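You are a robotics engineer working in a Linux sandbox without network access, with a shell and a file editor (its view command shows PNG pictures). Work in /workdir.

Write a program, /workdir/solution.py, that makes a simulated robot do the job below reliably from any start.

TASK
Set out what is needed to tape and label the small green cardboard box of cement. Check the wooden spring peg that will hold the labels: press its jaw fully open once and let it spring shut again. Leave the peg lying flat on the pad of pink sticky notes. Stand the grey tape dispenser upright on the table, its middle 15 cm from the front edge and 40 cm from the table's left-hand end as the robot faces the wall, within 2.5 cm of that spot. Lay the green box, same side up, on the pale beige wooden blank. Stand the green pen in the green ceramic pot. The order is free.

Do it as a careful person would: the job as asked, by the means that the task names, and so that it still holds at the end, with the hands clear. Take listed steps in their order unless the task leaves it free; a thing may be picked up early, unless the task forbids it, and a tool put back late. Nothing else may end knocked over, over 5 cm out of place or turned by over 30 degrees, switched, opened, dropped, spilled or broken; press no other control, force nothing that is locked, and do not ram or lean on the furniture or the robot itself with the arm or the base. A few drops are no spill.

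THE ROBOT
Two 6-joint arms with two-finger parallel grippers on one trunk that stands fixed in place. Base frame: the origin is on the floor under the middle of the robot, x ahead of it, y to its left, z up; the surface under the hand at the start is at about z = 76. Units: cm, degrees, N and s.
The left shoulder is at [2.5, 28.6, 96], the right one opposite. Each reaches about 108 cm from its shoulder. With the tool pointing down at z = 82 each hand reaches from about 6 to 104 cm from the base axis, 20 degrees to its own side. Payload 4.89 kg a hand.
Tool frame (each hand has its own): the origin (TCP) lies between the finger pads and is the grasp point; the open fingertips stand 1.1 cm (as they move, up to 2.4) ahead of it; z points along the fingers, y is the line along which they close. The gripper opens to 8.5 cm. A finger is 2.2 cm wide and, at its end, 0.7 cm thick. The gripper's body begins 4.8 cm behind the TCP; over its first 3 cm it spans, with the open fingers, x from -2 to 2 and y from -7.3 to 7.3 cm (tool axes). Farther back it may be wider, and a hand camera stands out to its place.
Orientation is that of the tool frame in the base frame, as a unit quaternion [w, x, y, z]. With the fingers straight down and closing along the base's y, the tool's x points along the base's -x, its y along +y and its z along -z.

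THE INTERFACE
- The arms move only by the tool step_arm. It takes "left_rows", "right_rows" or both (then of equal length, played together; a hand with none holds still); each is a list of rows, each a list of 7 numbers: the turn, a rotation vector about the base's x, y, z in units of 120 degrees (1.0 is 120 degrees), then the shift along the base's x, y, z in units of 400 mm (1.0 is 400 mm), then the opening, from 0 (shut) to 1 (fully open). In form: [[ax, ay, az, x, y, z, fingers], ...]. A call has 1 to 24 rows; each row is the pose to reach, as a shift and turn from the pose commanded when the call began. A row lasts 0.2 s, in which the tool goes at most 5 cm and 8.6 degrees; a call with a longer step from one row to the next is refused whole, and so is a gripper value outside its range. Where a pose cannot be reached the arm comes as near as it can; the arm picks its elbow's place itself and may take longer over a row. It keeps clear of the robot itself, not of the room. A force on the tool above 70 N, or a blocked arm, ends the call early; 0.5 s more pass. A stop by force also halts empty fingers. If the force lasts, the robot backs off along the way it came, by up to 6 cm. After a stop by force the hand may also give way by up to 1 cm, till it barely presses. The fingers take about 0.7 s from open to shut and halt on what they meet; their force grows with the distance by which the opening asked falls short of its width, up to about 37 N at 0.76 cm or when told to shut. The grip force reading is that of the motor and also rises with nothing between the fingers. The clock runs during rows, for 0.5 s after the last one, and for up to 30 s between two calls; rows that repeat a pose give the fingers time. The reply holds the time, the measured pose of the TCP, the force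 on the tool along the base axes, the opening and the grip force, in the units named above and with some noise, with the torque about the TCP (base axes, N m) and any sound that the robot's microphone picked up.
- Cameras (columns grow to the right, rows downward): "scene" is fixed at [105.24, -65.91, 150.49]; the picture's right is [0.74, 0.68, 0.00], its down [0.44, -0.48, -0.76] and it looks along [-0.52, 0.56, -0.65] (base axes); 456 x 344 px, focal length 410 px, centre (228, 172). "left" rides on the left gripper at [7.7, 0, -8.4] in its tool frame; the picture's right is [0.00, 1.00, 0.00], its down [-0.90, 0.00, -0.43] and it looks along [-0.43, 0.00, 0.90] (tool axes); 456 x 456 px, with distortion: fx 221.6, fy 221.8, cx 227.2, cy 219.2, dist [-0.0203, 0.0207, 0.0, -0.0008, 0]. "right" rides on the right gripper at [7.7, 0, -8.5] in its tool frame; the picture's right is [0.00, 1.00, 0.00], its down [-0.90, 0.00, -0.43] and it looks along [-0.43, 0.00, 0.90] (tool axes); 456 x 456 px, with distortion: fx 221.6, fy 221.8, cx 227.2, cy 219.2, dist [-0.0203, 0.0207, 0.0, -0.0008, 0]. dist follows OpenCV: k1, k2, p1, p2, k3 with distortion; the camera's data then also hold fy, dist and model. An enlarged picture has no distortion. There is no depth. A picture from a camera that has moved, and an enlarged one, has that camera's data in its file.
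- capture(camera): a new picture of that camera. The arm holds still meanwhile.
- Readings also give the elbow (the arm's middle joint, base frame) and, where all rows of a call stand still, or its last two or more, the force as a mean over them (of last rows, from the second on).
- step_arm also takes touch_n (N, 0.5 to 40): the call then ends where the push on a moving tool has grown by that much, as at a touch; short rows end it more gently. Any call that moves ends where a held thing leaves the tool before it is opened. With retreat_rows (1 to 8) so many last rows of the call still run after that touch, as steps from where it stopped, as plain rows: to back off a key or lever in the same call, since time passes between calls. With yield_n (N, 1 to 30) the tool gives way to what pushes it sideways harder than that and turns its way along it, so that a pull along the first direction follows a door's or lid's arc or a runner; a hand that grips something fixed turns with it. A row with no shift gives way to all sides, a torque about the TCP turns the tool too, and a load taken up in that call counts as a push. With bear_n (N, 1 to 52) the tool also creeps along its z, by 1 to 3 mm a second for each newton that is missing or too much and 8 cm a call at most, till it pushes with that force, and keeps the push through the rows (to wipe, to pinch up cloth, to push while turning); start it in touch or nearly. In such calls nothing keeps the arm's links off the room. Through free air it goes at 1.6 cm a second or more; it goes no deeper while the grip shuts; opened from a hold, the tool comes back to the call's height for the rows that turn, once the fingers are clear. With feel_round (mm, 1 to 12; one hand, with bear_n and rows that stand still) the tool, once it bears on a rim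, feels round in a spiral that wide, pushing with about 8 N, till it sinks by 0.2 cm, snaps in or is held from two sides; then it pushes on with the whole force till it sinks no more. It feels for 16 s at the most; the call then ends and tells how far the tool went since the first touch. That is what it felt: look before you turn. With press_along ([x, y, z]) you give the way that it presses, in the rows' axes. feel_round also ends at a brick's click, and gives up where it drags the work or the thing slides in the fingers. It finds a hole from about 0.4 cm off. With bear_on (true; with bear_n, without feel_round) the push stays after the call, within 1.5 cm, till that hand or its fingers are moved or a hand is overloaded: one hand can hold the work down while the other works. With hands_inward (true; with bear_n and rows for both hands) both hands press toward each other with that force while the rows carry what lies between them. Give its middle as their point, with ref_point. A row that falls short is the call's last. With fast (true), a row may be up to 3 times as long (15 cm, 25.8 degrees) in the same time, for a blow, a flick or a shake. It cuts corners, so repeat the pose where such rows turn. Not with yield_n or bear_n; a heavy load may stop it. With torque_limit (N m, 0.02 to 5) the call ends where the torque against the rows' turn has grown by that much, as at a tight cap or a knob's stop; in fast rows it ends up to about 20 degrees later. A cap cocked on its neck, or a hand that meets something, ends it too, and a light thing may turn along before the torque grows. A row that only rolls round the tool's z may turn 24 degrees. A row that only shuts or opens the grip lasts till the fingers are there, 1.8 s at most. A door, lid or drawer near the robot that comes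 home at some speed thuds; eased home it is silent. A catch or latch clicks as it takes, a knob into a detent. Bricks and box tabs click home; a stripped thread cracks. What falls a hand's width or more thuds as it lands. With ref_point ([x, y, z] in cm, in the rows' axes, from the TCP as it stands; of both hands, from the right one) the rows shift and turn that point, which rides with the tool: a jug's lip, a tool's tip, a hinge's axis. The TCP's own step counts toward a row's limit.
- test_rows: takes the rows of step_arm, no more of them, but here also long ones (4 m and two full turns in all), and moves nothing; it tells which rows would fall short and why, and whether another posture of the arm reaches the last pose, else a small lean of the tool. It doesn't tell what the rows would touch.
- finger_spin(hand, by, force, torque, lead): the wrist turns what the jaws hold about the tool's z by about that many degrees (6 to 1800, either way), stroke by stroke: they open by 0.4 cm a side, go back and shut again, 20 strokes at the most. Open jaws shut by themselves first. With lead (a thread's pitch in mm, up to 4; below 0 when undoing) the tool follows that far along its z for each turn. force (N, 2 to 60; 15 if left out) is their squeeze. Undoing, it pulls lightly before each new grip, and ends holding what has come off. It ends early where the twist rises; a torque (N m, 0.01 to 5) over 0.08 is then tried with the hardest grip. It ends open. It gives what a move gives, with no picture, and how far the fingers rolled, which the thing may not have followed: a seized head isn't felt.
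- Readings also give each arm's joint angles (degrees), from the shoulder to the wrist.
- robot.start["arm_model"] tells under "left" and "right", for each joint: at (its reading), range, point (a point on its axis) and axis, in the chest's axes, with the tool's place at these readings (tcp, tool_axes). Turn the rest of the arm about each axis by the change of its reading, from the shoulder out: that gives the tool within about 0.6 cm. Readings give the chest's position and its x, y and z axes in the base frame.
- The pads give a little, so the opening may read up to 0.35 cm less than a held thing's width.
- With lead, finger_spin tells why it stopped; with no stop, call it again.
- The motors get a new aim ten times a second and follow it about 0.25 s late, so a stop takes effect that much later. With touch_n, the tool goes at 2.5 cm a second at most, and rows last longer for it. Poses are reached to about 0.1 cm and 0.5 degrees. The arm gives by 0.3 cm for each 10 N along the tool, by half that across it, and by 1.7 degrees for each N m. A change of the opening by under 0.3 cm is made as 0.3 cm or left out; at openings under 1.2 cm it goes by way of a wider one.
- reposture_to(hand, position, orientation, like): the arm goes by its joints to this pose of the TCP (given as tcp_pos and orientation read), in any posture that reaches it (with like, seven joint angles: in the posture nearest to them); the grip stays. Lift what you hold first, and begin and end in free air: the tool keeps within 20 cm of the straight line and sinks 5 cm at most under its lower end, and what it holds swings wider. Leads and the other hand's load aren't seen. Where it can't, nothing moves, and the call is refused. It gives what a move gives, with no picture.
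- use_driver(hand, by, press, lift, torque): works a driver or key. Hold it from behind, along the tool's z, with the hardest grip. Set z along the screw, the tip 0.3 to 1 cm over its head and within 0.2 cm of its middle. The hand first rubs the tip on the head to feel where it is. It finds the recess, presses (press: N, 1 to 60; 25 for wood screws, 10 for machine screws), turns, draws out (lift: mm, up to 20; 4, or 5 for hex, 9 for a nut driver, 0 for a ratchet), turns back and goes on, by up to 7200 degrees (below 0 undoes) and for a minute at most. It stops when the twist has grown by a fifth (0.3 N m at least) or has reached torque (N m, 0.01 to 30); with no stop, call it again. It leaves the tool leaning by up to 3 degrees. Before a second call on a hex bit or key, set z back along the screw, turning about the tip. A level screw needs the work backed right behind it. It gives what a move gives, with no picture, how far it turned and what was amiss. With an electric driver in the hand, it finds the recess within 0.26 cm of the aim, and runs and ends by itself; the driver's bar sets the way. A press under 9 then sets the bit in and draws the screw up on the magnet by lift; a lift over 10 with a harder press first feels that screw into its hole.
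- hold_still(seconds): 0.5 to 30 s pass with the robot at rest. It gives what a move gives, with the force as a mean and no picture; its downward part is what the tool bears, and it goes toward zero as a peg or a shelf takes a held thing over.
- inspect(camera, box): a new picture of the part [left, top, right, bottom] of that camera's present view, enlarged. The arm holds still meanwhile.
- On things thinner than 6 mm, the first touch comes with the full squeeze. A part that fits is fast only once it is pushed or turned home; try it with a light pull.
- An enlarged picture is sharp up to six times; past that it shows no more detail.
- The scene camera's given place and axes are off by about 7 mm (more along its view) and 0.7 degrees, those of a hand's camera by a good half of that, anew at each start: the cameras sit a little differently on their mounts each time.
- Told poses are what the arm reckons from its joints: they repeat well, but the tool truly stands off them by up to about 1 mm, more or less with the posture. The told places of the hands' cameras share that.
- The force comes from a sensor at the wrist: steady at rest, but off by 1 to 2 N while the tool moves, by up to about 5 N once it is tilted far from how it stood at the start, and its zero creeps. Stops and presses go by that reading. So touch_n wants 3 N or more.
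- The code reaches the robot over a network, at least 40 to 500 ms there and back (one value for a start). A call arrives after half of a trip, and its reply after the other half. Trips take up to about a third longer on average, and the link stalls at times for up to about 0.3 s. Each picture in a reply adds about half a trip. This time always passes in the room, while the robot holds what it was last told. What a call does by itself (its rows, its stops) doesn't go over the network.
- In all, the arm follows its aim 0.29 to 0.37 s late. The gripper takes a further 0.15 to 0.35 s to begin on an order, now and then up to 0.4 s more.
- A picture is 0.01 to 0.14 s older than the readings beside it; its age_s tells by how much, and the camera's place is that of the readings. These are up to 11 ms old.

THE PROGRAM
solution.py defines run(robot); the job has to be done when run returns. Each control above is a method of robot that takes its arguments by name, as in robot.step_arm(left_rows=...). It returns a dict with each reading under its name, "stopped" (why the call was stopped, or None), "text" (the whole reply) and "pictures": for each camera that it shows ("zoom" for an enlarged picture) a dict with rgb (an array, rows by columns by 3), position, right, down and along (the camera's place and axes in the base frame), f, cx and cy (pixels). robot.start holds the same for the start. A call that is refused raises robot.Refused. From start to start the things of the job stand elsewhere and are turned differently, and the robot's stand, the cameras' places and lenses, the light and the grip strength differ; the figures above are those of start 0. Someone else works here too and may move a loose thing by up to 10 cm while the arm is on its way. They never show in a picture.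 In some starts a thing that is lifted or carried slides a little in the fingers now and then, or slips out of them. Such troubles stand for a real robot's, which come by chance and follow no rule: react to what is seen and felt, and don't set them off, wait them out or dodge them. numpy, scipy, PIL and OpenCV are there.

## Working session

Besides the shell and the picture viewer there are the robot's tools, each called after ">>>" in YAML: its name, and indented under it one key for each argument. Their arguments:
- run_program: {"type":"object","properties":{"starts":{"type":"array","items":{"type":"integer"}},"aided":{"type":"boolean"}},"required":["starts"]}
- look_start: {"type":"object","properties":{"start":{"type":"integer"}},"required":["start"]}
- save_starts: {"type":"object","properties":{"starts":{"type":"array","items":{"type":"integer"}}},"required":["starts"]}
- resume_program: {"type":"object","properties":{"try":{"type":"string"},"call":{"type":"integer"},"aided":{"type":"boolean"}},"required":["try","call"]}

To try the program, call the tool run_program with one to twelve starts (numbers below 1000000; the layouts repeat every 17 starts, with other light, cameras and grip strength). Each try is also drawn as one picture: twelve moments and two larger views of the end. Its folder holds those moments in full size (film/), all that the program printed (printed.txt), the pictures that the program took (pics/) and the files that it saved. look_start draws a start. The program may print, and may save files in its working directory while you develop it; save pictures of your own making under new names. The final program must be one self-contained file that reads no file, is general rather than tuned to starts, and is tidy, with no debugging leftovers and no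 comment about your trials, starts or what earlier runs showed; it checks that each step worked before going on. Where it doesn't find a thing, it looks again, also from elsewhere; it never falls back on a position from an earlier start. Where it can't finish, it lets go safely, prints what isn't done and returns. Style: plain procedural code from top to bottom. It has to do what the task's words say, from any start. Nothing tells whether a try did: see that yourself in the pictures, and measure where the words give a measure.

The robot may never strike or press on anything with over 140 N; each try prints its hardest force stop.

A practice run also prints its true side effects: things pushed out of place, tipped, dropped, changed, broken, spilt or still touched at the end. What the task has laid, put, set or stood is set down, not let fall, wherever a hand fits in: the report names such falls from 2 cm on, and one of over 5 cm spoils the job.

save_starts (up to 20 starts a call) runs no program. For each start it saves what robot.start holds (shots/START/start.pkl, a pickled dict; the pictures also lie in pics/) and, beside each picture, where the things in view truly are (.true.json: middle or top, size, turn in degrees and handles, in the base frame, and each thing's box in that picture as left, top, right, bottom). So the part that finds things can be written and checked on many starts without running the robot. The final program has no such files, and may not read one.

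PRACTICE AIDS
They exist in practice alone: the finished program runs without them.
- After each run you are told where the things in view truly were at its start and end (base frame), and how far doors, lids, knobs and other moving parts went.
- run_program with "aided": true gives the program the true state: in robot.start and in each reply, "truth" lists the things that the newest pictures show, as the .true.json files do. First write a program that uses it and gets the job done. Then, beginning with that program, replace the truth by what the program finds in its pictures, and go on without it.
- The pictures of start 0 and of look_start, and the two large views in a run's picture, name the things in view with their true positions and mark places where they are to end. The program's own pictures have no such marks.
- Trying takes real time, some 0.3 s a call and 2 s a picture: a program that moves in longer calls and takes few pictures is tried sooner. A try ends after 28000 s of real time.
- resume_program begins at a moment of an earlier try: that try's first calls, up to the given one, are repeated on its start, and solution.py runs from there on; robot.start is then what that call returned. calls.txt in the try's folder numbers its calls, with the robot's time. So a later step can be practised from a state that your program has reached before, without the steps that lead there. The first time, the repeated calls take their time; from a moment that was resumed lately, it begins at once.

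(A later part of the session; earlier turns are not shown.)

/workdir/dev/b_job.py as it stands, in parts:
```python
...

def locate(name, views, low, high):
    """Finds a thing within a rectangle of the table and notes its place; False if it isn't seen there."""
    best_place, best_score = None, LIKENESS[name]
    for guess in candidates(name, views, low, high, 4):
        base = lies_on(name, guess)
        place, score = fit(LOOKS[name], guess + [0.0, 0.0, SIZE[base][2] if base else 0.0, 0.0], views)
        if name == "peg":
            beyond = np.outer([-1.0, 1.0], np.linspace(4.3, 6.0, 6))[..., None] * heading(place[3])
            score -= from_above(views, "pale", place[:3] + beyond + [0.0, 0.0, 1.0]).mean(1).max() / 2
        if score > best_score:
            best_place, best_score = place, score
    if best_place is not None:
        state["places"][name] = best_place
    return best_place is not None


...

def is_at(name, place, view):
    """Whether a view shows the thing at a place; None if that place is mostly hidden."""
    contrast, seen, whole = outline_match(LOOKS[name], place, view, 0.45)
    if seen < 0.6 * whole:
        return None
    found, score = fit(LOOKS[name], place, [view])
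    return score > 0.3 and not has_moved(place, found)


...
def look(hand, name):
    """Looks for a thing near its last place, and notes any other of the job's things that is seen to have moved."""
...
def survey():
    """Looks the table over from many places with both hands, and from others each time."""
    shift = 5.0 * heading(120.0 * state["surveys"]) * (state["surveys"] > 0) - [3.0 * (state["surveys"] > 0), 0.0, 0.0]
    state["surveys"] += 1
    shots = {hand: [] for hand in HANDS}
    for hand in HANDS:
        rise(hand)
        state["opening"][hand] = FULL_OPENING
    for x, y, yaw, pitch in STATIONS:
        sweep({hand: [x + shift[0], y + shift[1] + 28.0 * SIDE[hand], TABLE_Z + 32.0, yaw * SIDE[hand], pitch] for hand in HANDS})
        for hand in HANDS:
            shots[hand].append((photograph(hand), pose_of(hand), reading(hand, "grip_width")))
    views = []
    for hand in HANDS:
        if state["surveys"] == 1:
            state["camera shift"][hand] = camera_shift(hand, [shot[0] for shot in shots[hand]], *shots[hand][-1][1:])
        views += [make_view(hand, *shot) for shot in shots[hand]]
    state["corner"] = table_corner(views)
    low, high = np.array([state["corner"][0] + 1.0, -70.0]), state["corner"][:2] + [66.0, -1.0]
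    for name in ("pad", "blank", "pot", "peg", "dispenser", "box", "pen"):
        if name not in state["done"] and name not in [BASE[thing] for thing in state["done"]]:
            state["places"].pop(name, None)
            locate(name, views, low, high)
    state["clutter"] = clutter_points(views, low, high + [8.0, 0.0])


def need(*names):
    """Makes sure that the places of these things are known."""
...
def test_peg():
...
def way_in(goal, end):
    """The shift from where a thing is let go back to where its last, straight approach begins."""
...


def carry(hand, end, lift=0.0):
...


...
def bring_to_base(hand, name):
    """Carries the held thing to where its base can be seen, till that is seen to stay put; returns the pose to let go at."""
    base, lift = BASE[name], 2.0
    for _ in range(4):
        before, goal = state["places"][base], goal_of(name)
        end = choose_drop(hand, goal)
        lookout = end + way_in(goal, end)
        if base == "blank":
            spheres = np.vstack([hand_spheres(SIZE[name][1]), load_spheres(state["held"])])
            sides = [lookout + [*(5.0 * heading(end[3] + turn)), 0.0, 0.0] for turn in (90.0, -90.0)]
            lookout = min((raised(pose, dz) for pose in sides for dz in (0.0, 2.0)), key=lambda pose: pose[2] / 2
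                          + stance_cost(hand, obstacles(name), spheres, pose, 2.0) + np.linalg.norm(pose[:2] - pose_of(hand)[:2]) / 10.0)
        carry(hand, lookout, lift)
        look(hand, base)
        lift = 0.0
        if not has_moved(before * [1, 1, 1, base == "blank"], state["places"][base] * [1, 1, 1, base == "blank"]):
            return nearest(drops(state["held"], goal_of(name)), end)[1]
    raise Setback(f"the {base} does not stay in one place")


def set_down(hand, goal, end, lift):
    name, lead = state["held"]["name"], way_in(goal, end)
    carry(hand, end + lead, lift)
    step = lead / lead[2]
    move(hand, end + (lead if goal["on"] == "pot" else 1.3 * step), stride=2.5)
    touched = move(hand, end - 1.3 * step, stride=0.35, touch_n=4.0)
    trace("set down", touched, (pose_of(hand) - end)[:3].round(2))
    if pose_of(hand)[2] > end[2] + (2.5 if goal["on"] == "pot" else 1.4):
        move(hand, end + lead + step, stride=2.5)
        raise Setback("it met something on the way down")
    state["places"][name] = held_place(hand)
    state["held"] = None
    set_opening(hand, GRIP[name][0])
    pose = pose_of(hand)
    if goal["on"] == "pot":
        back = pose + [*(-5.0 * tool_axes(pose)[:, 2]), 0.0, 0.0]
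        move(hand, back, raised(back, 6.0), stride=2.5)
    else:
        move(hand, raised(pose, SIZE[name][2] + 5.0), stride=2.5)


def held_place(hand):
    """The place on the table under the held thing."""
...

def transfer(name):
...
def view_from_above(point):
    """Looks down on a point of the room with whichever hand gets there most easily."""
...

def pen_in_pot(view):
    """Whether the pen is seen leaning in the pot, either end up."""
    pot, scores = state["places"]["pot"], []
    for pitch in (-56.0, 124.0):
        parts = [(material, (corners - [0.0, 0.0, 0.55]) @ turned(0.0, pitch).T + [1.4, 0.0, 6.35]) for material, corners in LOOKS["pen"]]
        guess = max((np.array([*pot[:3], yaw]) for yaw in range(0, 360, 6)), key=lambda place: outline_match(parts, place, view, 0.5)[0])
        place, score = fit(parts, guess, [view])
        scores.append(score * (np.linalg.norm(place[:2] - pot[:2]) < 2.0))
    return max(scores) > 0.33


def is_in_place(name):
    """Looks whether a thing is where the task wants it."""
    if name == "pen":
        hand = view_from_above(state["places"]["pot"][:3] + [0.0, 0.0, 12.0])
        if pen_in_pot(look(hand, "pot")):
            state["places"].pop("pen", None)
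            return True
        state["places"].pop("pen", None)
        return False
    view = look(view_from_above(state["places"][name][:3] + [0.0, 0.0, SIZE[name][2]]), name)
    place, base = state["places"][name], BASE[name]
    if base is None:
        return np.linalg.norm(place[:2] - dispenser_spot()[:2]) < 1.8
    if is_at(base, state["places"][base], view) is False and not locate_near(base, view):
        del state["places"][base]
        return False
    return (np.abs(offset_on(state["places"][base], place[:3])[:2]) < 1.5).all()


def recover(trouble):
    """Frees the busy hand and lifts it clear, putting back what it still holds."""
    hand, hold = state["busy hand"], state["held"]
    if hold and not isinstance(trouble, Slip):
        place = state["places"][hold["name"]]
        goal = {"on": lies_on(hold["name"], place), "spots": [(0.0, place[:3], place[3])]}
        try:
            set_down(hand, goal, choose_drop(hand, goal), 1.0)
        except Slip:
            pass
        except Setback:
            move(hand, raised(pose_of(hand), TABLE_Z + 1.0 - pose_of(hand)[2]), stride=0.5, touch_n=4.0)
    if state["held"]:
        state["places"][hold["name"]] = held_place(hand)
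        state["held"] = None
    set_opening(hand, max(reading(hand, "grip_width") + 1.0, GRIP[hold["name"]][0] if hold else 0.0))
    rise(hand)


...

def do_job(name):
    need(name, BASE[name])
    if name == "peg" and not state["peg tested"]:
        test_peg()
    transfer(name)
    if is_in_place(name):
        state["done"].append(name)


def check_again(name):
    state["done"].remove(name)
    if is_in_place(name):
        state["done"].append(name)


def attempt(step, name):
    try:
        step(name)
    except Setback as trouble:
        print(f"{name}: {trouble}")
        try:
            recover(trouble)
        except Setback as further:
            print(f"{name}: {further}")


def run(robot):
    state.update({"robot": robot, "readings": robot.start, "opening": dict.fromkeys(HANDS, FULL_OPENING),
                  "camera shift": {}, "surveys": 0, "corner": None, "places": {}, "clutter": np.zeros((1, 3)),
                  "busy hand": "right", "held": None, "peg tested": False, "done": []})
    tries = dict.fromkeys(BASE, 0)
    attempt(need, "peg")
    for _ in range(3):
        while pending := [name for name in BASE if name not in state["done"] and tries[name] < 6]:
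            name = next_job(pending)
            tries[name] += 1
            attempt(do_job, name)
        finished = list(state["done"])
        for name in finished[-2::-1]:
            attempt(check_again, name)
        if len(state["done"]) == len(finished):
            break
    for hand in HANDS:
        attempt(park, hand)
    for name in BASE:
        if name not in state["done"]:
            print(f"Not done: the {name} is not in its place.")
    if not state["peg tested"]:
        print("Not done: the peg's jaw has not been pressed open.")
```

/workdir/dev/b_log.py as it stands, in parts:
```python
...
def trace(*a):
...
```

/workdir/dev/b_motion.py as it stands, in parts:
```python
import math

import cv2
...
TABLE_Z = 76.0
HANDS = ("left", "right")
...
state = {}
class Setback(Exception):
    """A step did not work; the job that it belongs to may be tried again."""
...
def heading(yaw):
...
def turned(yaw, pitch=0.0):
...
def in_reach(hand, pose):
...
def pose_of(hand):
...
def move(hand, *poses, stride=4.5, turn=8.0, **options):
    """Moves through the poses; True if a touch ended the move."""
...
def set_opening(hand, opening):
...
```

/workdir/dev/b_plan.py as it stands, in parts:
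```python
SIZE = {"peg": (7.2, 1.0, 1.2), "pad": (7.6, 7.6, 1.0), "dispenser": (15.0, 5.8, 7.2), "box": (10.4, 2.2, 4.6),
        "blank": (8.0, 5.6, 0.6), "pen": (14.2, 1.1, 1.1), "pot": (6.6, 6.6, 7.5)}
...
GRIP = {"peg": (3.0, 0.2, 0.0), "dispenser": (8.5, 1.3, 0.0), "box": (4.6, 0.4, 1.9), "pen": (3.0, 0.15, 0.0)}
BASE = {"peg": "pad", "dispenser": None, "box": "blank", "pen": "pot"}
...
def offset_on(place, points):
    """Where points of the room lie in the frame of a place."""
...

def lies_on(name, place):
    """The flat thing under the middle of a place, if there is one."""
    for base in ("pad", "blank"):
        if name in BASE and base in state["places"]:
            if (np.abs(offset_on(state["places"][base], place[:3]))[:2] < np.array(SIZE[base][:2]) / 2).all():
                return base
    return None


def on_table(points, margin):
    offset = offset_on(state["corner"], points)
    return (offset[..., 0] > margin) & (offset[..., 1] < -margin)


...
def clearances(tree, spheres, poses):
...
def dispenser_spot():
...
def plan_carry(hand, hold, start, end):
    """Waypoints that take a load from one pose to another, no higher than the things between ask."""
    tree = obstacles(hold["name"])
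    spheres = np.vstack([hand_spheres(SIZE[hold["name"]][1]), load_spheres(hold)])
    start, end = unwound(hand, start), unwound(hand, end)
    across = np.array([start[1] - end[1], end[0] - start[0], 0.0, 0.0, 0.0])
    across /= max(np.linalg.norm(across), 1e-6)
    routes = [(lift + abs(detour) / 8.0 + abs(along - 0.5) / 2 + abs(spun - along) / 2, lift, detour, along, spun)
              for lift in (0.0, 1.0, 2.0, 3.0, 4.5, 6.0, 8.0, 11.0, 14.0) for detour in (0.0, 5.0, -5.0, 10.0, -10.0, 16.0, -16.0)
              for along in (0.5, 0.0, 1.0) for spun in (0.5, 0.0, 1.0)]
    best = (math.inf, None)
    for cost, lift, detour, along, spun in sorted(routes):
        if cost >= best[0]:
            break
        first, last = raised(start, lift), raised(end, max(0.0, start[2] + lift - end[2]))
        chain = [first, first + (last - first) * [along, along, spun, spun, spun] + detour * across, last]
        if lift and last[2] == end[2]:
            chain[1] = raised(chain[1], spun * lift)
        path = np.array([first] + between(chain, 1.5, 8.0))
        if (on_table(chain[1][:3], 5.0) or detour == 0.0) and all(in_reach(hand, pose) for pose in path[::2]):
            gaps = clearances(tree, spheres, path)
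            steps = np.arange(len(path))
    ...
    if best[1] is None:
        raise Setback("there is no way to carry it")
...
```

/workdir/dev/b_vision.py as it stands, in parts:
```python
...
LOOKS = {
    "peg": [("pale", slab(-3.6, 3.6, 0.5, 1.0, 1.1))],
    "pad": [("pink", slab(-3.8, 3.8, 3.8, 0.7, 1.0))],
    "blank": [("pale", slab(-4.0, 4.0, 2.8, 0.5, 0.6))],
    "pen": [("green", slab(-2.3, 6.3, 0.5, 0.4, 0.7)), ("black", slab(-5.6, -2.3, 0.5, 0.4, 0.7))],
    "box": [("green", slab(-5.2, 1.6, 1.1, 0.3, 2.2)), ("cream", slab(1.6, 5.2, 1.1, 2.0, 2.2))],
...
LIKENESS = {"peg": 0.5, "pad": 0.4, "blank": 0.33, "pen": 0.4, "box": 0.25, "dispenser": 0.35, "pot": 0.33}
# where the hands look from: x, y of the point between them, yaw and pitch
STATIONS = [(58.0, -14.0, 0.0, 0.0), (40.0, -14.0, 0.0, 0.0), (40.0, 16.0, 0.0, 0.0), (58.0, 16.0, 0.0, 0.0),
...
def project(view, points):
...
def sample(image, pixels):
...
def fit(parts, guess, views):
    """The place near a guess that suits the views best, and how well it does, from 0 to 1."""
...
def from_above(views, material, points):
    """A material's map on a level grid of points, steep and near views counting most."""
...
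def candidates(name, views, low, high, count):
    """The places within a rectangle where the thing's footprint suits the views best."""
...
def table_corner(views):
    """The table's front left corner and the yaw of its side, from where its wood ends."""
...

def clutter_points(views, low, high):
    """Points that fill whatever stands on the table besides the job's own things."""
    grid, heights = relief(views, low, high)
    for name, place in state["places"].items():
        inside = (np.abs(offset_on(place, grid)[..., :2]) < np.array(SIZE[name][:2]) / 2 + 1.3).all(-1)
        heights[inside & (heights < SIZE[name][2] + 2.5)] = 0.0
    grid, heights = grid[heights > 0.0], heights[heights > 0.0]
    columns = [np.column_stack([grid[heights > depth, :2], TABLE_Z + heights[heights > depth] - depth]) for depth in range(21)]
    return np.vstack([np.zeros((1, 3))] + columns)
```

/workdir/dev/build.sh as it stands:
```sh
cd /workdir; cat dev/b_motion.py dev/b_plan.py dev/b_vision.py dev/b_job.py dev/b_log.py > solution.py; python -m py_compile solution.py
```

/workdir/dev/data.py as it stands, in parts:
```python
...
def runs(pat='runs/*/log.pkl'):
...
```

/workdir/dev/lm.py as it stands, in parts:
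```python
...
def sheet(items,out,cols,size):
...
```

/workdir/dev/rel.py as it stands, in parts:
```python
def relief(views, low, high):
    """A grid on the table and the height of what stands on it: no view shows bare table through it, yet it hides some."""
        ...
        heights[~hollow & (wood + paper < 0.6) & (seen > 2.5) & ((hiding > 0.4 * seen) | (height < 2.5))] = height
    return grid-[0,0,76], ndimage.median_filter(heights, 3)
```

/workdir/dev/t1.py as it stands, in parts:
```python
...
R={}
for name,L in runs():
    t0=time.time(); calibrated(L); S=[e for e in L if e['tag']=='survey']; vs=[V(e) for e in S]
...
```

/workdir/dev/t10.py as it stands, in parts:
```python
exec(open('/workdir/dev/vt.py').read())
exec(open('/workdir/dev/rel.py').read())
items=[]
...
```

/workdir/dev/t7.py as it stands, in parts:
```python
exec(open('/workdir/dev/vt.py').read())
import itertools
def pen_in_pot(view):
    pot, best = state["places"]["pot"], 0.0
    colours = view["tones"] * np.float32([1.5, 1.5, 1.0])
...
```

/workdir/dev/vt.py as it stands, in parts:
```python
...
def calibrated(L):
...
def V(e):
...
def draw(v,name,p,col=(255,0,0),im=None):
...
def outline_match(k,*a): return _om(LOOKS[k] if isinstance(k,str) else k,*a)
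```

View /workdir/out/a.png

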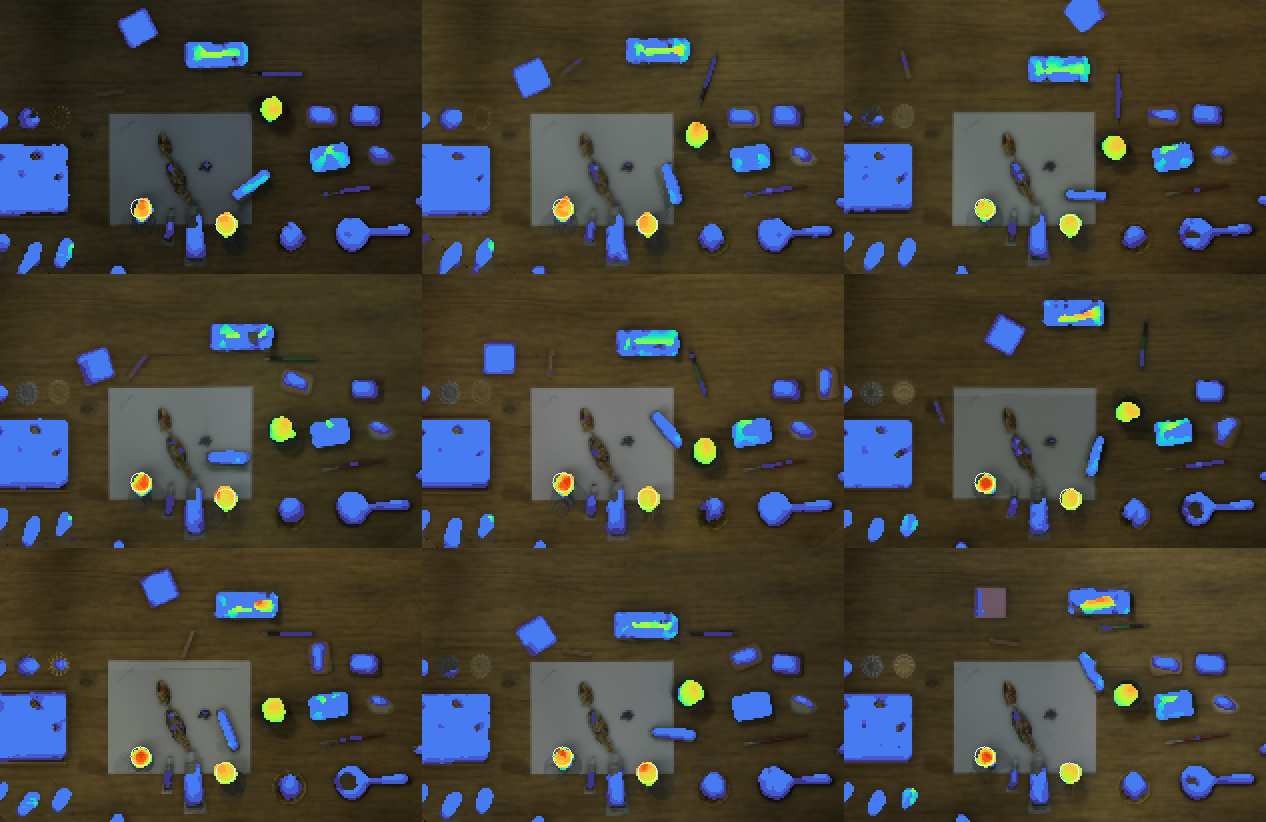

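```bash
cd /workdir; python - <<'E'
import re
v=open('dev/b_vision.py').read()
i=v.index('def relief(')
rel=open('dev/rel.py').read().replace('grid-[0,0,76]','grid')
v=v[:i]+rel+'''

def clutter_points(views, low, high):
    """Points that fill whatever stands on the table besides the job's own things."""
    grid, heights = relief(views, low, high)
    for name, place in state["places"].items():
        heights[covers(name, grid, 1.3)] = 0.0
    columns = [grid[heights > depth] + np.outer(heights[heights > depth] - depth, [0.0, 0.0, 1.0]) for depth in range(21)]
    return np.vstack([np.zeros((1, 3))] + columns)
'''
v=v.replace('for name, place in state["places"].items():\n        heights[covers','for name in state["places"]:\n        heights[covers')
open('dev/b_vision.py','w').write(v)

p=open('dev/b_plan.py').read()
a=p.index('def lies_on('); b=p.index('def on_table(')
p=p[:a]+'''def covers(name, points, margin=0.0):
    """Whether points lie within the footprint of a thing whose place is known."""
    if name not in state["places"]:
        return False
    return (np.abs(offset_on(state["places"][name], points)[..., :2]) < np.array(SIZE[name][:2]) / 2 + margin).all(-1)


def lies_on(name, place):
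    """The flat thing under the middle of a place, if there is one."""
    return next((base for base in ("pad", "blank") if name in BASE and covers(base, place[:3])), None)


'''+p[b:]
a=p.index('        if (on_table(chain[1][:3], 5.0) or detour')
p=p[:a]+'''        cost += 30.0 * (detour != 0.0 and not on_table(chain[1][:3], 5.0)) + 30.0 * np.mean([not in_reach(hand, pose) for pose in path]) ** 0.3
        if cost < best[0]:
            gaps = clearances(tree, spheres, path)
            steps = np.arange(len(path))
            wanted = np.minimum(1.5, np.minimum(max(gaps[0], 0.3) + 0.4 * steps, max(gaps[-1], 0.3) + 0.4 * steps[::-1]))
            best = min(best, (cost + 12.0 * max(0.0, (wanted - gaps).max()), chain), key=lambda option: option[0])
    return best[1]
'''
p=p.replace('''        cost += 30.0 * (detour != 0.0 and not on_table(chain[1][:3], 5.0)) + 30.0 * np.mean([not in_reach(hand, pose) for pose in path]) ** 0.3
''','''        if (detour and not on_table(chain[1][:3], 5.0)) or not all(in_reach(hand, pose) for pose in path[::2]):
            cost += 100.0
''')
open('dev/b_plan.py','w').write(p)

j=open('dev/b_job.py').read()
a=j.index('def locate('); b=j.index('def is_at(')
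j=j[:a]+'''def locate(name, views, low, high, guesses=()):
    """Finds a thing within a rectangle of the table and notes its place; False if it isn't seen there."""
    best_place, best_score = None, LIKENESS[name]
    for guess in [*guesses, *candidates(name, views, low, high, 4)]:
        base = lies_on(name, guess)
        place, score = fit(LOOKS[name], [*guess[:2], TABLE_Z + (SIZE[base][2] if base else 0.0), guess[3]], views)
        if name == "peg" and base != "pad":
            beyond = np.outer([-1.0, 1.0], np.linspace(4.3, 6.0, 6))[..., None] * heading(place[3])
            score -= from_above(views, "pale", place[:3] + beyond + [0.0, 0.0, 1.0]).mean(1).max() / 2
        if score > best_score and not any(covers(other, place[:3], 0.5) for other in LOOKALIKES.get(name, ())):
            best_place, best_score = place, score
    if best_place is not None:
        state["places"][name] = best_place
    return best_place is not None


def locate_near(name, view):
    place = state["places"][name]
    return locate(name, [view], place[:2] - 12.0, place[:2] + 12.0, [place])


'''+j[b:]
j=j.replace("(5.0 * heading(end[3] + turn))","(6.0 * heading(end[3] + turn))")
a=j.index('def set_down('); b=j.index('    state["places"][name] = held_place(hand)\n    state["held"] = None\n    set_opening(hand, GRIP')
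j=j[:a]+'''def set_down(hand, goal, end, lift):
    """Lowers the held thing till it is felt to bear, lets go and draws the hand clear."""
    name, lead = state["held"]["name"], way_in(goal, end)
    carry(hand, end + lead, lift)
    touched = move(hand, end - 1.3 * lead / lead[2], stride=0.35, touch_n=4.0)
    trace("set down", touched, (pose_of(hand) - end)[:3].round(2))
    if goal["on"] == "pot" and pose_of(hand)[2] > end[2] + 2.5:
        move(hand, end + 1.1 * lead, stride=2.5)
        raise Setback("it met something on the way into the pot")
'''+j[b:]
a=j.index('def pen_in_pot('); b=j.index('def recover(')
j=j[:a]+'''def pen_in_pot(view):
    """Whether a thin green or black rod is seen leaning out of the pot."""
    middle, best = state["places"]["pot"][:3] + [0.0, 0.0, 6.9], 0.0
    colours = view["tones"] * np.float32([1.5, 1.5, 1.0])
    ink = np.maximum(view["maps"]["green"], view["maps"]["black"])
    for yaw, lean, aside in itertools.product(range(0, 360, 4), (30.0, 36.0), (-0.5, 0.0, 0.5)):
        along, side, _ = turned(yaw, lean - 90.0).T
        line = middle + 1.4 * heading(yaw) + aside * side + np.outer(np.linspace(-1.5, 5.5, 16), along)
        across = np.cross(along, line - view["position"])
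        across *= 1.1 / np.linalg.norm(across, axis=1, keepdims=True)
        pixels = project(view, np.array([line, line + across, line - across]))
        rod, *beside = sample(colours, pixels)
        contrast = np.linalg.norm(beside - rod, axis=-1).min(0) * sample(ink, pixels)[0] * sample(view["clear"], pixels).min(0)
        best = max(best, np.percentile(contrast, 25))
    trace("pen in pot", round(best, 2))
    return best > 0.5


def lies_right(name):
    """Whether the noted place of a thing that is to lie or stand is the one that the task asks for."""
    place, base = state["places"][name], BASE[name]
    if base is None:
        return np.linalg.norm(place[:2] - dispenser_spot()[:2]) < 1.8
    return (np.abs(offset_on(state["places"][base], place[:3])[:2]) < 1.5).all()


def is_in_place(name):
    """Looks whether a thing is where the task wants it."""
    base = BASE[name]
    if base == "pot":
        state["places"].pop(name, None)
        return pen_in_pot(look(view_from_above(state["places"][base][:3] + [0.0, 0.0, 12.0]), base))
    view = look(view_from_above(state["places"][name][:3] + [0.0, 0.0, SIZE[name][2]]), name)
    if base and is_at(base, state["places"][base], view) is False and not locate_near(base, view):
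        del state["places"][base]
        return False
    return lies_right(name)


'''+j[b:]
a=j.index('def do_job('); b=j.index('def run(')
j=j[:a]+'''def do_job(name):
    """Brings a thing to its place and tells whether it is then seen there."""
    if name == "pen" and "pen" not in state["places"] and "pot" in state["places"] and is_in_place(name):
        return True
    need(name, BASE[name])
    if name == "peg" and not state["peg tested"]:
        test_peg()
    if name == "pen" or not lies_right(name):
        transfer(name)
    return is_in_place(name)


def attempt(step, name):
    """Runs a step and gives its result; after a setback it frees the hand and gives False."""
    try:
        return step(name)
    except Setback as trouble:
        print(f"{name}: {trouble}")
        try:
            recover(trouble)
        except Setback as further:
            print(f"{name}: {further}")
    return False


'''+j[b:]
j=j.replace('''            attempt(do_job, name)
        finished = list(state["done"])
        for name in finished[-2::-1]:
            attempt(check_again, name)
        if len(state["done"]) == len(finished):
            break
''','''            if attempt(do_job, name):
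                state["done"].append(name)
        disturbed = [name for name in state["done"][-2::-1] if not attempt(is_in_place, name)]
        state["done"] = [name for name in state["done"] if name not in disturbed]
        if not disturbed:
            break
''')
open('dev/b_job.py','w').write(j)

v=open('dev/b_vision.py').read()
v=v.replace('# where the hands look from','''# larger things, a part of which may pass for a thin one
LOOKALIKES = {"peg": ("blank", "dispenser", "box"), "pen": ("pot", "box", "dispenser")}
# where the hands look from''')
open('dev/b_vision.py','w').write(v)
m=open('dev/b_motion.py').read()
m=m.replace('import math\n','import itertools\nimport math\n',1)
open('dev/b_motion.py','w').write(m)
E
sh dev/build.sh; sed -i "s#for name,L in runs():#for name,L in runs(sys.argv[1] if len(sys.argv)>1 else 'runs/*/log.pkl'):#" dev/t1.py; time python dev/t1.py; time python dev/t3.py
```

```text
006_start1 [-0.12 -0.32 -0.08] [ 0.2  -0.1  -0.89] 4
007_start19 [ 0.04 -0.22  0.01] [0.05 0.12 0.53] 4
007_start20 [ 0.49  0.26 -0.12] [-0.04 -0.28  0.73] 4
007_start21 [0.21 0.46 0.18] [-0.11 -0.01 -0.69] 4
007_start24 [ 0.13 -0.23 -0.15] [ 0.45 -0.4  -1.24] 4
007_start26 [-0.09 -0.21  0.26] [ 0.35 -0.35 -0.56] 4
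007_start28 [-0.12 -0.18  0.44] [-0.44  0.26  0.46] 4
007_start30 [0.19 0.03 0.2 ] [ 0.05 -0.13 -0.17] 4
007_start32 [-0.23 -0.3  -0.08] [ 0.36  0.18 -0.66] 4
008_start38 [ 0.05 -0.12  0.27] [ 0.33 -0.16  0.03] 5
009_start34 [ 0.17  0.72 -0.05] [0.24 0.21 0.19] 4
009_start39 [ 0.16 -0.16  0.47] [-0.03 -0.51  0.58] 21
009_start40 [ 0.44  0.63 -0.46] [ 0.03 -0.2   0.52] 6
009_start42 [ 0.01 -0.54 -0.1 ] [0.18 0.1  0.87] 5
009_start44 [-0.13 -0.13  0.07] [ 0.36 -0.07  0.31] 5
009_start46 [-0.19 -0.33 -0.57] [-0.13  0.48  0.22] 20
009_start48 [-0.47  0.44  0.19] [-0.66 -0.04 -0.33] 5
009_start50 [ 0.13 -0.02 -0.48] [-0.07 -0.17  0.39] 9
peg        mean [-0.08 -1.    7.01] max [50.9  41.23 57.75] score 0.49 0.79 other 0.77 gap 0.01
pad        mean [-0.04  0.05 -0.04] max [0.45 0.88 0.86] score 0.14 0.77 other 0.31 gap 0.1
blank      mean [ 1.39  2.1  -3.32] max [25.1  38.6  57.27] score 0.33 0.69 other 0.35 gap 0.02
pen        mean [-3.87  3.18 -1.88] max [45.64 39.6  28.09] score 0.25 0.61 other 0.27 gap 0.0
box        mean [ 0.05 -0.09 -1.06] max [0.56 1.02 3.03] score 0.29 0.51 other 0.44 gap 0.04
dispenser  mean [ 0.93 -0.06 -0.06] max [21.42  1.22  1.2 ] score 0.32 0.55 other 0.37 gap 0.1
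pot        mean [0.07 0.03 0.  ] max [0.42 0.34 0.  ] score 0.5 0.59 other 0.26 gap 0.24
BAD 008_start38 28 dispenser hover 0.67 [2.38 0.13 1.54]
BAD 009_start34 39 peg check 0.94 [ 1.03 -0.07  0.7 ]
BAD 009_start39 24 dispenser low 0.48 [ 1.39 -0.6   0.51]
BAD 009_start39 61 peg hover 0.09 [-12.79  10.84 -86.43]
BAD 009_start39 62 peg low 0.01 [ -8.05  12.32 -27.67]
BAD 009_start39 63 peg hover 0.08 [-12.21  15.11 -74.67]
BAD 009_start39 64 peg low 0.07 [ -9.75  13.3  -72.78]
BAD 009_start39 65 peg hover 0.01 [-9.24  8.9  50.82]
BAD 009_start39 66 peg low 0.03 [-10.82  12.79  89.65]
BAD 009_start39 67 peg hover 0.01 [-7.61 10.17 87.36]
BAD 009_start39 68 peg low 0.03 [-10.65  12.34  82.13]
BAD 009_start39 69 peg hover 0.03 [-11.6   12.28  65.01]
BAD 009_start39 70 peg low 0.02 [-12.96  10.96  36.41]
BAD 009_start48 36 peg check 0.92 [1.18 0.32 0.07]
BAD 009_start50 78 peg check 0.96 [1.02 0.18 0.9 ]
box       check   18 mean [ 0.35  0.1  -0.69] sd [0.23 0.2  1.05] score 0.59 0.76 other 0.65
box       hover   19 mean [0.08 0.08 0.2 ] sd [0.11 0.16 0.5 ] score 0.76 0.92 other 0.67
box       low     19 mean [0.08 0.09 0.03] sd [0.1  0.17 0.62] score 0.74 0.91 other 0.6
box       placed   7 mean [0.25 0.04 0.23] sd [0.12 0.09 0.25] score 0.76 0.88 other 0.6
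dispenser check   19 mean [-0.04  0.06  0.14] sd [0.3  0.33 0.71] score 0.44 0.66 other 0.3
dispenser hover   33 mean [0.06 0.03 0.08] sd [0.34 0.14 0.53] score 0.5 0.75 other 0.24
dispenser lost     2 mean [ 0.65  0.05 -0.21] sd [0.03 0.02 0.1 ] score 0.72 0.73 other 0.09
dispenser low     25 mean [-0.02  0.05 -0.03] sd [0.27 0.14 0.33] score 0.62 0.77 other 0.21
dispenser placed   9 mean [-0.28  0.1   0.05] sd [0.42 0.16 0.39] score 0.56 0.68 other 0.22
pad       held     9 mean [-0.1   0.1  -0.23] sd [0.19 0.15 0.68] score 0.65 0.89 other 0.34
peg       check   15 mean [ 0.34  0.04 -0.04] sd [0.23 0.17 1.11] score 0.88 0.94 other 0.73
peg       hover   19 mean [-0.09  0.07  0.02] sd [0.19 0.16 0.53] score 0.91 0.97 other 0.8
peg       low     18 mean [-0.09  0.08  0.01] sd [0.18 0.15 0.52] score 0.8 0.88 other 0.8
peg       placed   9 mean [0.24 0.1  0.06] sd [0.32 0.13 0.56] score 0.85 0.91 other 0.44
peg       side    22 mean [ 0.08  0.06 -0.07] sd [0.2  0.21 0.7 ] score 0.84 0.95 other 0.91
pen       hover   19 mean [0.01 0.07 0.19] sd [0.22 0.14 0.45] score 0.8 0.87 other 0.65
pen       lost     2 mean [-0.08  0.2   0.42] sd [0.05 0.01 0.11] score 0.8 0.81 other 0.65
pen       low     17 mean [-0.02  0.08  0.13] sd [0.21 0.14 0.3 ] score 0.83 0.9 other 0.68
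pot       check    9 mean [0.03 0.06 0.  ] sd [0.28 0.15 0.  ] score 0.66 0.76 other 0.17
pot       held     6 mean [ 0.19  0.02 -0.  ] sd [0.16 0.13 0.  ] score 0.79 0.85 other 0.19
pot       placed   6 mean [ 0.17 -0.01  0.  ] sd [0.17 0.14 0.  ] score 0.63 0.78 other 0.25
real	1m55.613s
user	1m57.630s
sys	0m5.392s

real	0m42.571s
user	0m41.993s
sys	0m0.520s
```

```bash
cd /workdir; python - <<'E'
j=open('dev/b_job.py').read()
a=j.index('def locate('); b=j.index('def locate_near(')
j=j[:a]+'''def rate(name, guess, views):
    """The best place for a thing near a guess, and how much what is there looks like it."""
    base = lies_on(name, guess)
    place, score = fit(LOOKS[name], [*guess[:2], TABLE_Z + (SIZE[base][2] if base else 0.0), guess[3]], views)
    if name == "peg" and base != "pad":
        beyond = np.outer([-1.0, 1.0], np.linspace(4.3, 6.0, 6))[..., None] * heading(place[3])
        score -= from_above(views, "pale", place[:3] + beyond + [0.0, 0.0, 1.0]).mean(1).max() / 2
    return place, score * (not any(covers(other, place[:3], 0.5) for other in LOOKALIKES.get(name, ())))


def locate(name, views, low, high, guesses=()):
    """Finds a thing within a rectangle of the table and notes its place; False if it isn't seen there."""
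    guesses = [*guesses, *candidates(name, views, low, high, 4)]
    place, score = max((rate(name, guess, views) for guess in guesses), key=lambda option: option[1])
    if score > LIKENESS[name]:
        state["places"][name] = place
    return score > LIKENESS[name]


'''+j[b:]
j=j.replace('("pad", "blank", "pot", "peg", "dispenser", "box", "pen")','("pad", "blank", "pot", "dispenser", "box", "peg", "pen")')
open('dev/b_job.py','w').write(j)
E
cat > dev/t1.py <<'E'
exec(open('/workdir/dev/vt.py').read())
exec(open('/workdir/dev/b_job.py').read())
R={}; out=[]
def crop(v,k,p,r=50):
    im=draw(v,k,p); u=project(v,p[:3]); im=cv2.copyMakeBorder(im,r,r,r,r,0); u=np.clip(u,0,455).astype(int); return im[u[1]:u[1]+2*r,u[0]:u[0]+2*r]
for name,L in runs(sys.argv[1]):
    calibrated(L); S=list(__import__('itertools').takewhile(lambda e:e['tag']=='survey',L))[:18]; vs=[V(e) for e in S]
    T={}
    for e in S: T.update(e['T'])
    c=table_corner(vs); low,high=np.array([c[0]+1,-70]),c[:2]+[66,-1]; state['places']={}; line=''
    for k in ("pad", "blank", "pot", "dispenser", "box", "peg", "pen"):
        F=sorted([rate(k,g,vs) for g in candidates(k,vs,low,high,4)],key=lambda f:-f[1])
        good=max([f for f in F if np.linalg.norm(f[0][:2]-T[k][:2])<2]+[(None,0)],key=lambda f:f[1])
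        bad=max([f for f in F if np.linalg.norm(f[0][:2]-T[k][:2])>3]+[(None,0)],key=lambda f:f[1])
        state['places'][k]=F[0][0]; line+=f' {k} {good[1]:.2f}/{bad[1]:.2f}'
        for f,lab in((good,'T'),(bad,'F')):
            if f[0] is not None and (lab=='T' and f[1]<LIKENESS[k]+0.1 or lab=='F' and f[1]>max(LIKENESS[k],good[1]-0.15)):
                out.append((f'{name[4:]} {k} {lab} {f[1]:.2f}',crop(max(vs,key=lambda v:outline_match(k,f[0],v,.4)[0]),k,f[0])))
    print(name,line)
if out: sheet(out[:24],'out/a.png',8,190)
E
python dev/t1.py 'runs/00[6789]*/log.pkl'
```

```text
006_start1  pad 0.73/0.10 blank 0.71/0.19 pot 0.50/0.23 dispenser 0.65/0.14 box 0.55/0.44 peg 0.86/0.18 pen 0.72/0.25
007_start19  pad 0.87/0.09 blank 0.75/0.23 pot 0.58/0.18 dispenser 0.58/0.17 box 0.45/0.13 peg 0.87/0.00 pen 0.75/0.15
007_start20  pad 0.62/0.07 blank 0.69/0.19 pot 0.51/0.26 dispenser 0.57/0.11 box 0.49/0.21 peg 0.81/0.00 pen 0.67/0.17
007_start21  pad 0.97/0.14 blank 0.75/0.31 pot 0.65/0.25 dispenser 0.63/0.09 box 0.56/0.22 peg 0.93/0.00 pen 0.63/0.25
007_start24  pad 0.14/0.06 blank 0.66/0.17 pot 0.54/0.20 dispenser 0.39/0.16 box 0.29/0.19 peg 0.53/0.00 pen 0.42/0.28
007_start26  pad 0.90/0.16 blank 0.74/0.25 pot 0.51/0.19 dispenser 0.62/0.11 box 0.57/0.42 peg 0.83/0.21 pen 0.68/0.27
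007_start28  pad 0.33/0.09 blank 0.73/0.23 pot 0.59/0.20 dispenser 0.64/0.13 box 0.60/0.21 peg 0.53/0.06 pen 0.78/0.27
007_start30  pad 0.95/0.06 blank 0.78/0.23 pot 0.57/0.20 dispenser 0.63/0.12 box 0.54/0.20 peg 0.87/0.25 pen 0.74/0.23
007_start32  pad 0.55/0.06 blank 0.74/0.19 pot 0.60/0.17 dispenser 0.59/0.14 box 0.44/0.29 peg 0.75/0.04 pen 0.60/0.26
008_start38  pad 0.95/0.09 blank 0.75/0.25 pot 0.68/0.19 dispenser 0.59/0.14 box 0.62/0.24 peg 0.89/0.18 pen 0.66/0.23
009_start34  pad 0.83/0.09 blank 0.69/0.24 pot 0.59/0.15 dispenser 0.57/0.17 box 0.52/0.35 peg 0.85/0.00 pen 0.65/0.23
009_start39  pad 0.70/0.08 blank 0.75/0.18 pot 0.67/0.19 dispenser 0.52/0.14 box 0.47/0.28 peg 0.76/0.00 pen 0.63/0.23
009_start40  pad 0.93/0.04 blank 0.60/0.21 pot 0.47/0.18 dispenser 0.47/0.20 box 0.64/0.48 peg 0.85/0.17 pen 0.66/0.23
009_start42  pad 0.83/0.03 blank 0.74/0.21 pot 0.57/0.14 dispenser 0.59/0.22 box 0.48/0.21 peg 0.82/0.08 pen 0.55/0.22
009_start44  pad 0.91/0.06 blank 0.62/0.22 pot 0.63/0.12 dispenser 0.64/0.16 box 0.49/0.33 peg 0.90/0.33 pen 0.77/0.21
009_start46  pad 0.92/0.12 blank 0.72/0.18 pot 0.64/0.19 dispenser 0.62/0.12 box 0.46/0.33 peg 0.76/0.19 pen 0.70/0.21
009_start48  pad 0.84/0.07 blank 0.67/0.21 pot 0.57/0.15 dispenser 0.57/0.22 box 0.51/0.39 peg 0.78/0.07 pen 0.58/0.19
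009_start50  pad 0.79/0.06 blank 0.66/0.23 pot 0.62/0.16 dispenser 0.45/0.16 box 0.46/0.37 peg 0.49/0.37 pen 0.52/0.17
```

View /workdir/out/a.png

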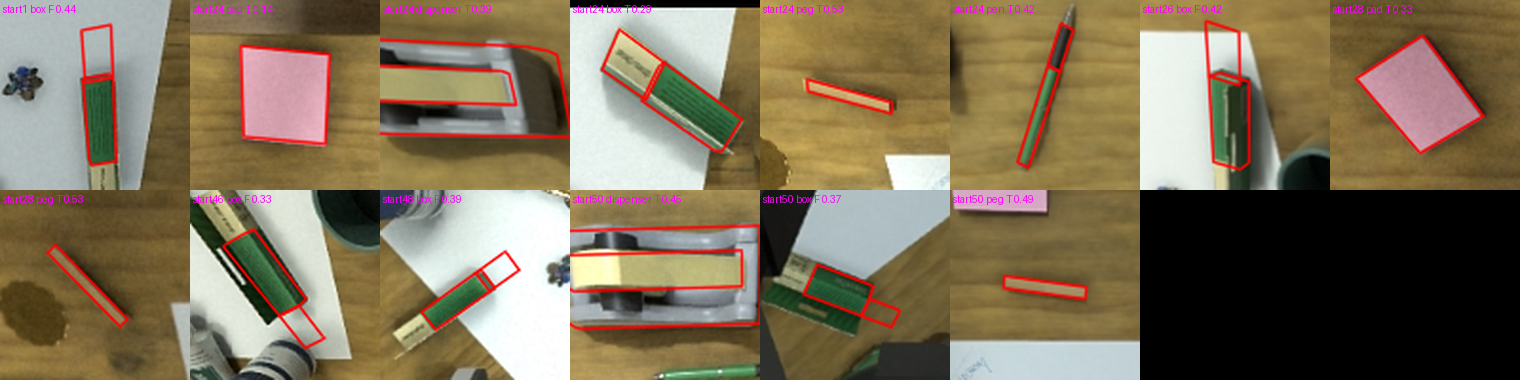

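```bash
cd /workdir; cat > dev/t11.py <<'E'
exec(open('/workdir/dev/vt.py').read())
pts={'pad':[[0,0,1],[2,2,1],[-2,-2,1]],'peg':[[-1,0,1.1],[0,0,1.1],[2,0,1.1]],'blank':[[0,0,.6],[2,1,.6],[-2,-1,.6]],'pen':[[0,0,.9],[2,0,.9],[4,0,.9]]}
for name,L in runs('runs/00[6789]*/log.pkl'):
    calibrated(L); S=list(__import__('itertools').takewhile(lambda e:e['tag']=='survey',L))[:18]; T={}
    for e in S: T.update(e['T'])
    for h in HANDS:
        vs=[V(e) for e in S if e['hand']==h]; line=''
        for k in list(pts)+['paper']:
            if k=='paper': tf=S[0]['tf']; P=np.array([[tf[0]-13+a,tf[1]+80+b,76] for a,b in((35,-90),(36,-68),(35,-72))])
            else: P=np.array(pts[k])@turned(T[k][3]).T+T[k][:3]
            X=[np.median(sample(v['tones'],project(v,P[None]))[0],0) for v in vs if sample(v['clear'],project(v,P[None])).min()>.9 and np.linalg.norm(v['position']-P[0])<60]
            line+=f' {k} '+(' '.join(f'{x:5.2f}' for x in np.median(X,0)) if X else ' '*17)
        e=[e for e in S if e['hand']==h][0]; logs=np.log(e['pic']['rgb'][200:260,200:260].astype(float)+6); t=V(e)['tones'][200:260,200:260]
        w=np.median(np.dstack([logs[...,0]-logs[...,1],logs[...,2]-logs[...,1],logs[...,1]])-t,(0,1))
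        print(name[9:],h[0],line,'wood',w)
E
python dev/t11.py
```

```text
1 l  pad -0.08  0.64  0.57 peg -0.01  0.17  0.37 blank -0.01  0.14  0.23 pen -0.42  0.15  0.10 paper                   wood [ 0.2  -0.52  4.78]
1 r  pad  0.07  0.68  0.53 peg -0.02  0.20  0.36 blank                   pen -0.64  0.04 -0.08 paper -0.23  0.56  0.76 wood [ 0.18 -0.56  4.58]
19 l  pad  0.05  0.68  0.55 peg                   blank  0.01  0.14  0.23 pen -0.49  0.10  0.01 paper -0.22  0.56  0.76 wood [ 0.17 -0.57  4.68]
19 r  pad  0.06  0.68  0.49 peg -0.03  0.19  0.33 blank                   pen -0.53  0.07 -0.06 paper -0.23  0.56  0.74 wood [ 0.24 -0.59  4.59]
20 l  pad                   peg -0.01  0.18  0.30 blank -0.01  0.16  0.28 pen -0.45  0.13  0.17 paper -0.22  0.59  0.76 wood [ 0.21 -0.6   4.88]
20 r  pad  0.07  0.66  0.34 peg -0.01  0.19  0.28 blank -0.01  0.13  0.23 pen -0.65  0.09  0.09 paper -0.23  0.55  0.62 wood [ 0.22 -0.59  4.86]
21 l  pad                   peg                   blank -0.02  0.19  0.34 pen -0.51  0.15  0.12 paper                   wood [ 0.15 -0.59  4.8 ]
21 r  pad  0.09  0.68  0.37 peg -0.02  0.20  0.29 blank -0.00  0.15  0.26 pen -0.65  0.04 -0.02 paper -0.23  0.57  0.73 wood [ 0.17 -0.62  4.76]
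24 l  pad                   peg                   blank -0.00  0.17  0.25 pen -0.49  0.14 -0.07 paper                   wood [ 0.15 -0.56  4.82]
24 r  pad  0.10  0.66  0.14 peg  0.00  0.08 -0.09 blank                   pen -0.56  0.10 -0.00 paper -0.20  0.57  0.59 wood [ 0.18 -0.58  4.92]
26 l  pad                   peg                   blank -0.02  0.18  0.36 pen -0.51  0.17  0.17 paper                   wood [ 0.19 -0.58  4.68]
26 r  pad  0.07  0.65  0.42 peg -0.02  0.18  0.31 blank -0.01  0.14  0.25 pen -0.69  0.04 -0.05 paper -0.23  0.55  0.70 wood [ 0.2  -0.56  4.81]
28 l  pad                   peg                   blank -0.02  0.20  0.38 pen -0.53  0.15  0.20 paper -0.22  0.56  0.80 wood [ 0.17 -0.55  4.81]
28 r  pad  0.09  0.66  0.37 peg -0.01  0.20  0.18 blank -0.01  0.15  0.35 pen -0.59  0.12  0.09 paper -0.23  0.56  0.74 wood [ 0.19 -0.57  4.71]
30 l  pad                   peg -0.02  0.22  0.41 blank -0.01  0.16  0.26 pen -0.50  0.18  0.08 paper                   wood [ 0.14 -0.55  4.84]
30 r  pad  0.04  0.64  0.49 peg -0.01  0.20  0.30 blank                   pen -0.71  0.06  0.00 paper -0.20  0.56  0.67 wood [ 0.16 -0.57  4.78]
32 l  pad                   peg -0.03  0.23  0.41 blank -0.01  0.20  0.31 pen -0.58  0.12  0.07 paper                   wood [ 0.19 -0.52  4.93]
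32 r  pad  0.02  0.65  0.45 peg -0.01  0.21  0.21 blank -0.00  0.16  0.24 pen -0.57  0.09  0.01 paper -0.20  0.55  0.61 wood [ 0.17 -0.55  4.97]
38 l  pad                   peg                   blank -0.00  0.18  0.38 pen -0.45  0.20  0.18 paper                   wood [ 0.16 -0.48  4.52]
38 r  pad  0.13  0.67  0.32 peg  0.01  0.20  0.32 blank  0.00  0.16  0.25 pen -0.66  0.07  0.06 paper -0.23  0.56  0.79 wood [ 0.1  -0.47  4.35]
34 l  pad                   peg                   blank -0.02  0.20  0.33 pen -0.54  0.13  0.15 paper                   wood [ 0.14 -0.54  4.95]
34 r  pad  0.06  0.66  0.49 peg -0.01  0.20  0.30 blank -0.01  0.14  0.26 pen -0.49  0.12  0.05 paper -0.21  0.56  0.71 wood [ 0.16 -0.58  4.74]
39 l  pad  0.03  0.67  0.58 peg                   blank -0.02  0.19  0.38 pen -0.40  0.17 -0.08 paper -0.23  0.59  0.78 wood [ 0.23 -0.63  4.72]
39 r  pad  0.07  0.66  0.49 peg -0.02  0.18  0.26 blank -0.01  0.14  0.27 pen -0.42  0.17  0.06 paper -0.23  0.57  0.74 wood [ 0.17 -0.6   4.78]
40 l  pad                   peg -0.01  0.17  0.38 blank -0.02  0.18  0.38 pen -0.33  0.16  0.11 paper -0.17  0.55  0.72 wood [ 0.11 -0.54  4.8 ]
40 r  pad  0.07  0.66  0.54 peg -0.02  0.19  0.35 blank -0.00  0.15  0.28 pen -0.51  0.06 -0.04 paper -0.23  0.55  0.73 wood [ 0.16 -0.56  4.79]
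42 l  pad                   peg -0.01  0.19  0.33 blank -0.01  0.15  0.23 pen -0.47  0.13  0.11 paper -0.20  0.59  0.67 wood [ 0.2  -0.59  4.89]
42 r  pad  0.03  0.66  0.51 peg -0.03  0.22  0.37 blank                   pen -0.23  0.14 -0.07 paper -0.23  0.57  0.70 wood [ 0.21 -0.58  4.85]
44 l  pad  0.05  0.67  0.53 peg                   blank -0.01  0.15  0.27 pen -0.39  0.08  0.08 paper -0.21  0.56  0.74 wood [ 0.16 -0.58  4.71]
44 r  pad  0.08  0.68  0.50 peg -0.03  0.21  0.39 blank                   pen -0.63  0.15  0.12 paper -0.23  0.58  0.79 wood [ 0.18 -0.61  4.62]
46 l  pad                   peg -0.02  0.22  0.43 blank -0.02  0.19  0.38 pen -0.49  0.19  0.18 paper                   wood [ 0.2  -0.63  4.69]
46 r  pad  0.08  0.67  0.42 peg -0.00  0.17  0.18 blank -0.00  0.14  0.27 pen -0.49  0.05 -0.02 paper -0.23  0.57  0.76 wood [ 0.2  -0.62  4.84]
48 l  pad                   peg -0.01  0.19  0.39 blank -0.02  0.19  0.35 pen -0.39  0.18  0.18 paper -0.20  0.54  0.72 wood [ 0.16 -0.52  4.7 ]
48 r  pad  0.05  0.65  0.48 peg -0.03  0.21  0.37 blank -0.01  0.16  0.24 pen -0.41  0.03 -0.16 paper -0.22  0.54  0.68 wood [ 0.17 -0.55  4.89]
50 l  pad -0.15  0.53  0.43 peg -0.02  0.08  0.23 blank -0.02  0.19  0.38 pen -0.28  0.06  0.05 paper -0.16  0.53  0.65 wood [ 0.16 -0.53  4.91]
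50 r  pad  0.08  0.67  0.51 peg -0.02  0.21  0.33 blank  0.00  0.15  0.24 pen -0.65  0.07  0.03 paper -0.24  0.56  0.80 wood [ 0.16 -0.52  4.67]
```

```bash
cd /workdir; cat > dev/t12.py <<'E'
exec(open('/workdir/dev/vt.py').read())
out=[]
for pat,k in(('007_start24','pad'),('007_start28','pad'),('009_start50','peg'),('009_start50','dispenser')):
  for name,L in runs(f'runs/{pat}/log.pkl'):
    calibrated(L); S=list(__import__('itertools').takewhile(lambda e:e['tag']=='survey',L))[:18]; T={}
    for e in S: T.update(e['T'])
    vs=[V(e) for e in S]; p=T[k][:4]
    sh=[outline_match(k,p,v,.4) for v in vs]
    for i in np.argsort([-s*s/w for _,s,w in sh])[:5]:
        out.append((f'{name[9:]} {k} v{i} {S[i]["hand"]} {sh[i][0]/(sh[i][1]+1e-6):.2f} {sh[i][1]:.0f}/{sh[i][2]:.0f}',draw(vs[i],k,p)))
sheet(out,'out/a.png',5,300)
E
python dev/t12.py
```

```text
(no output)
```

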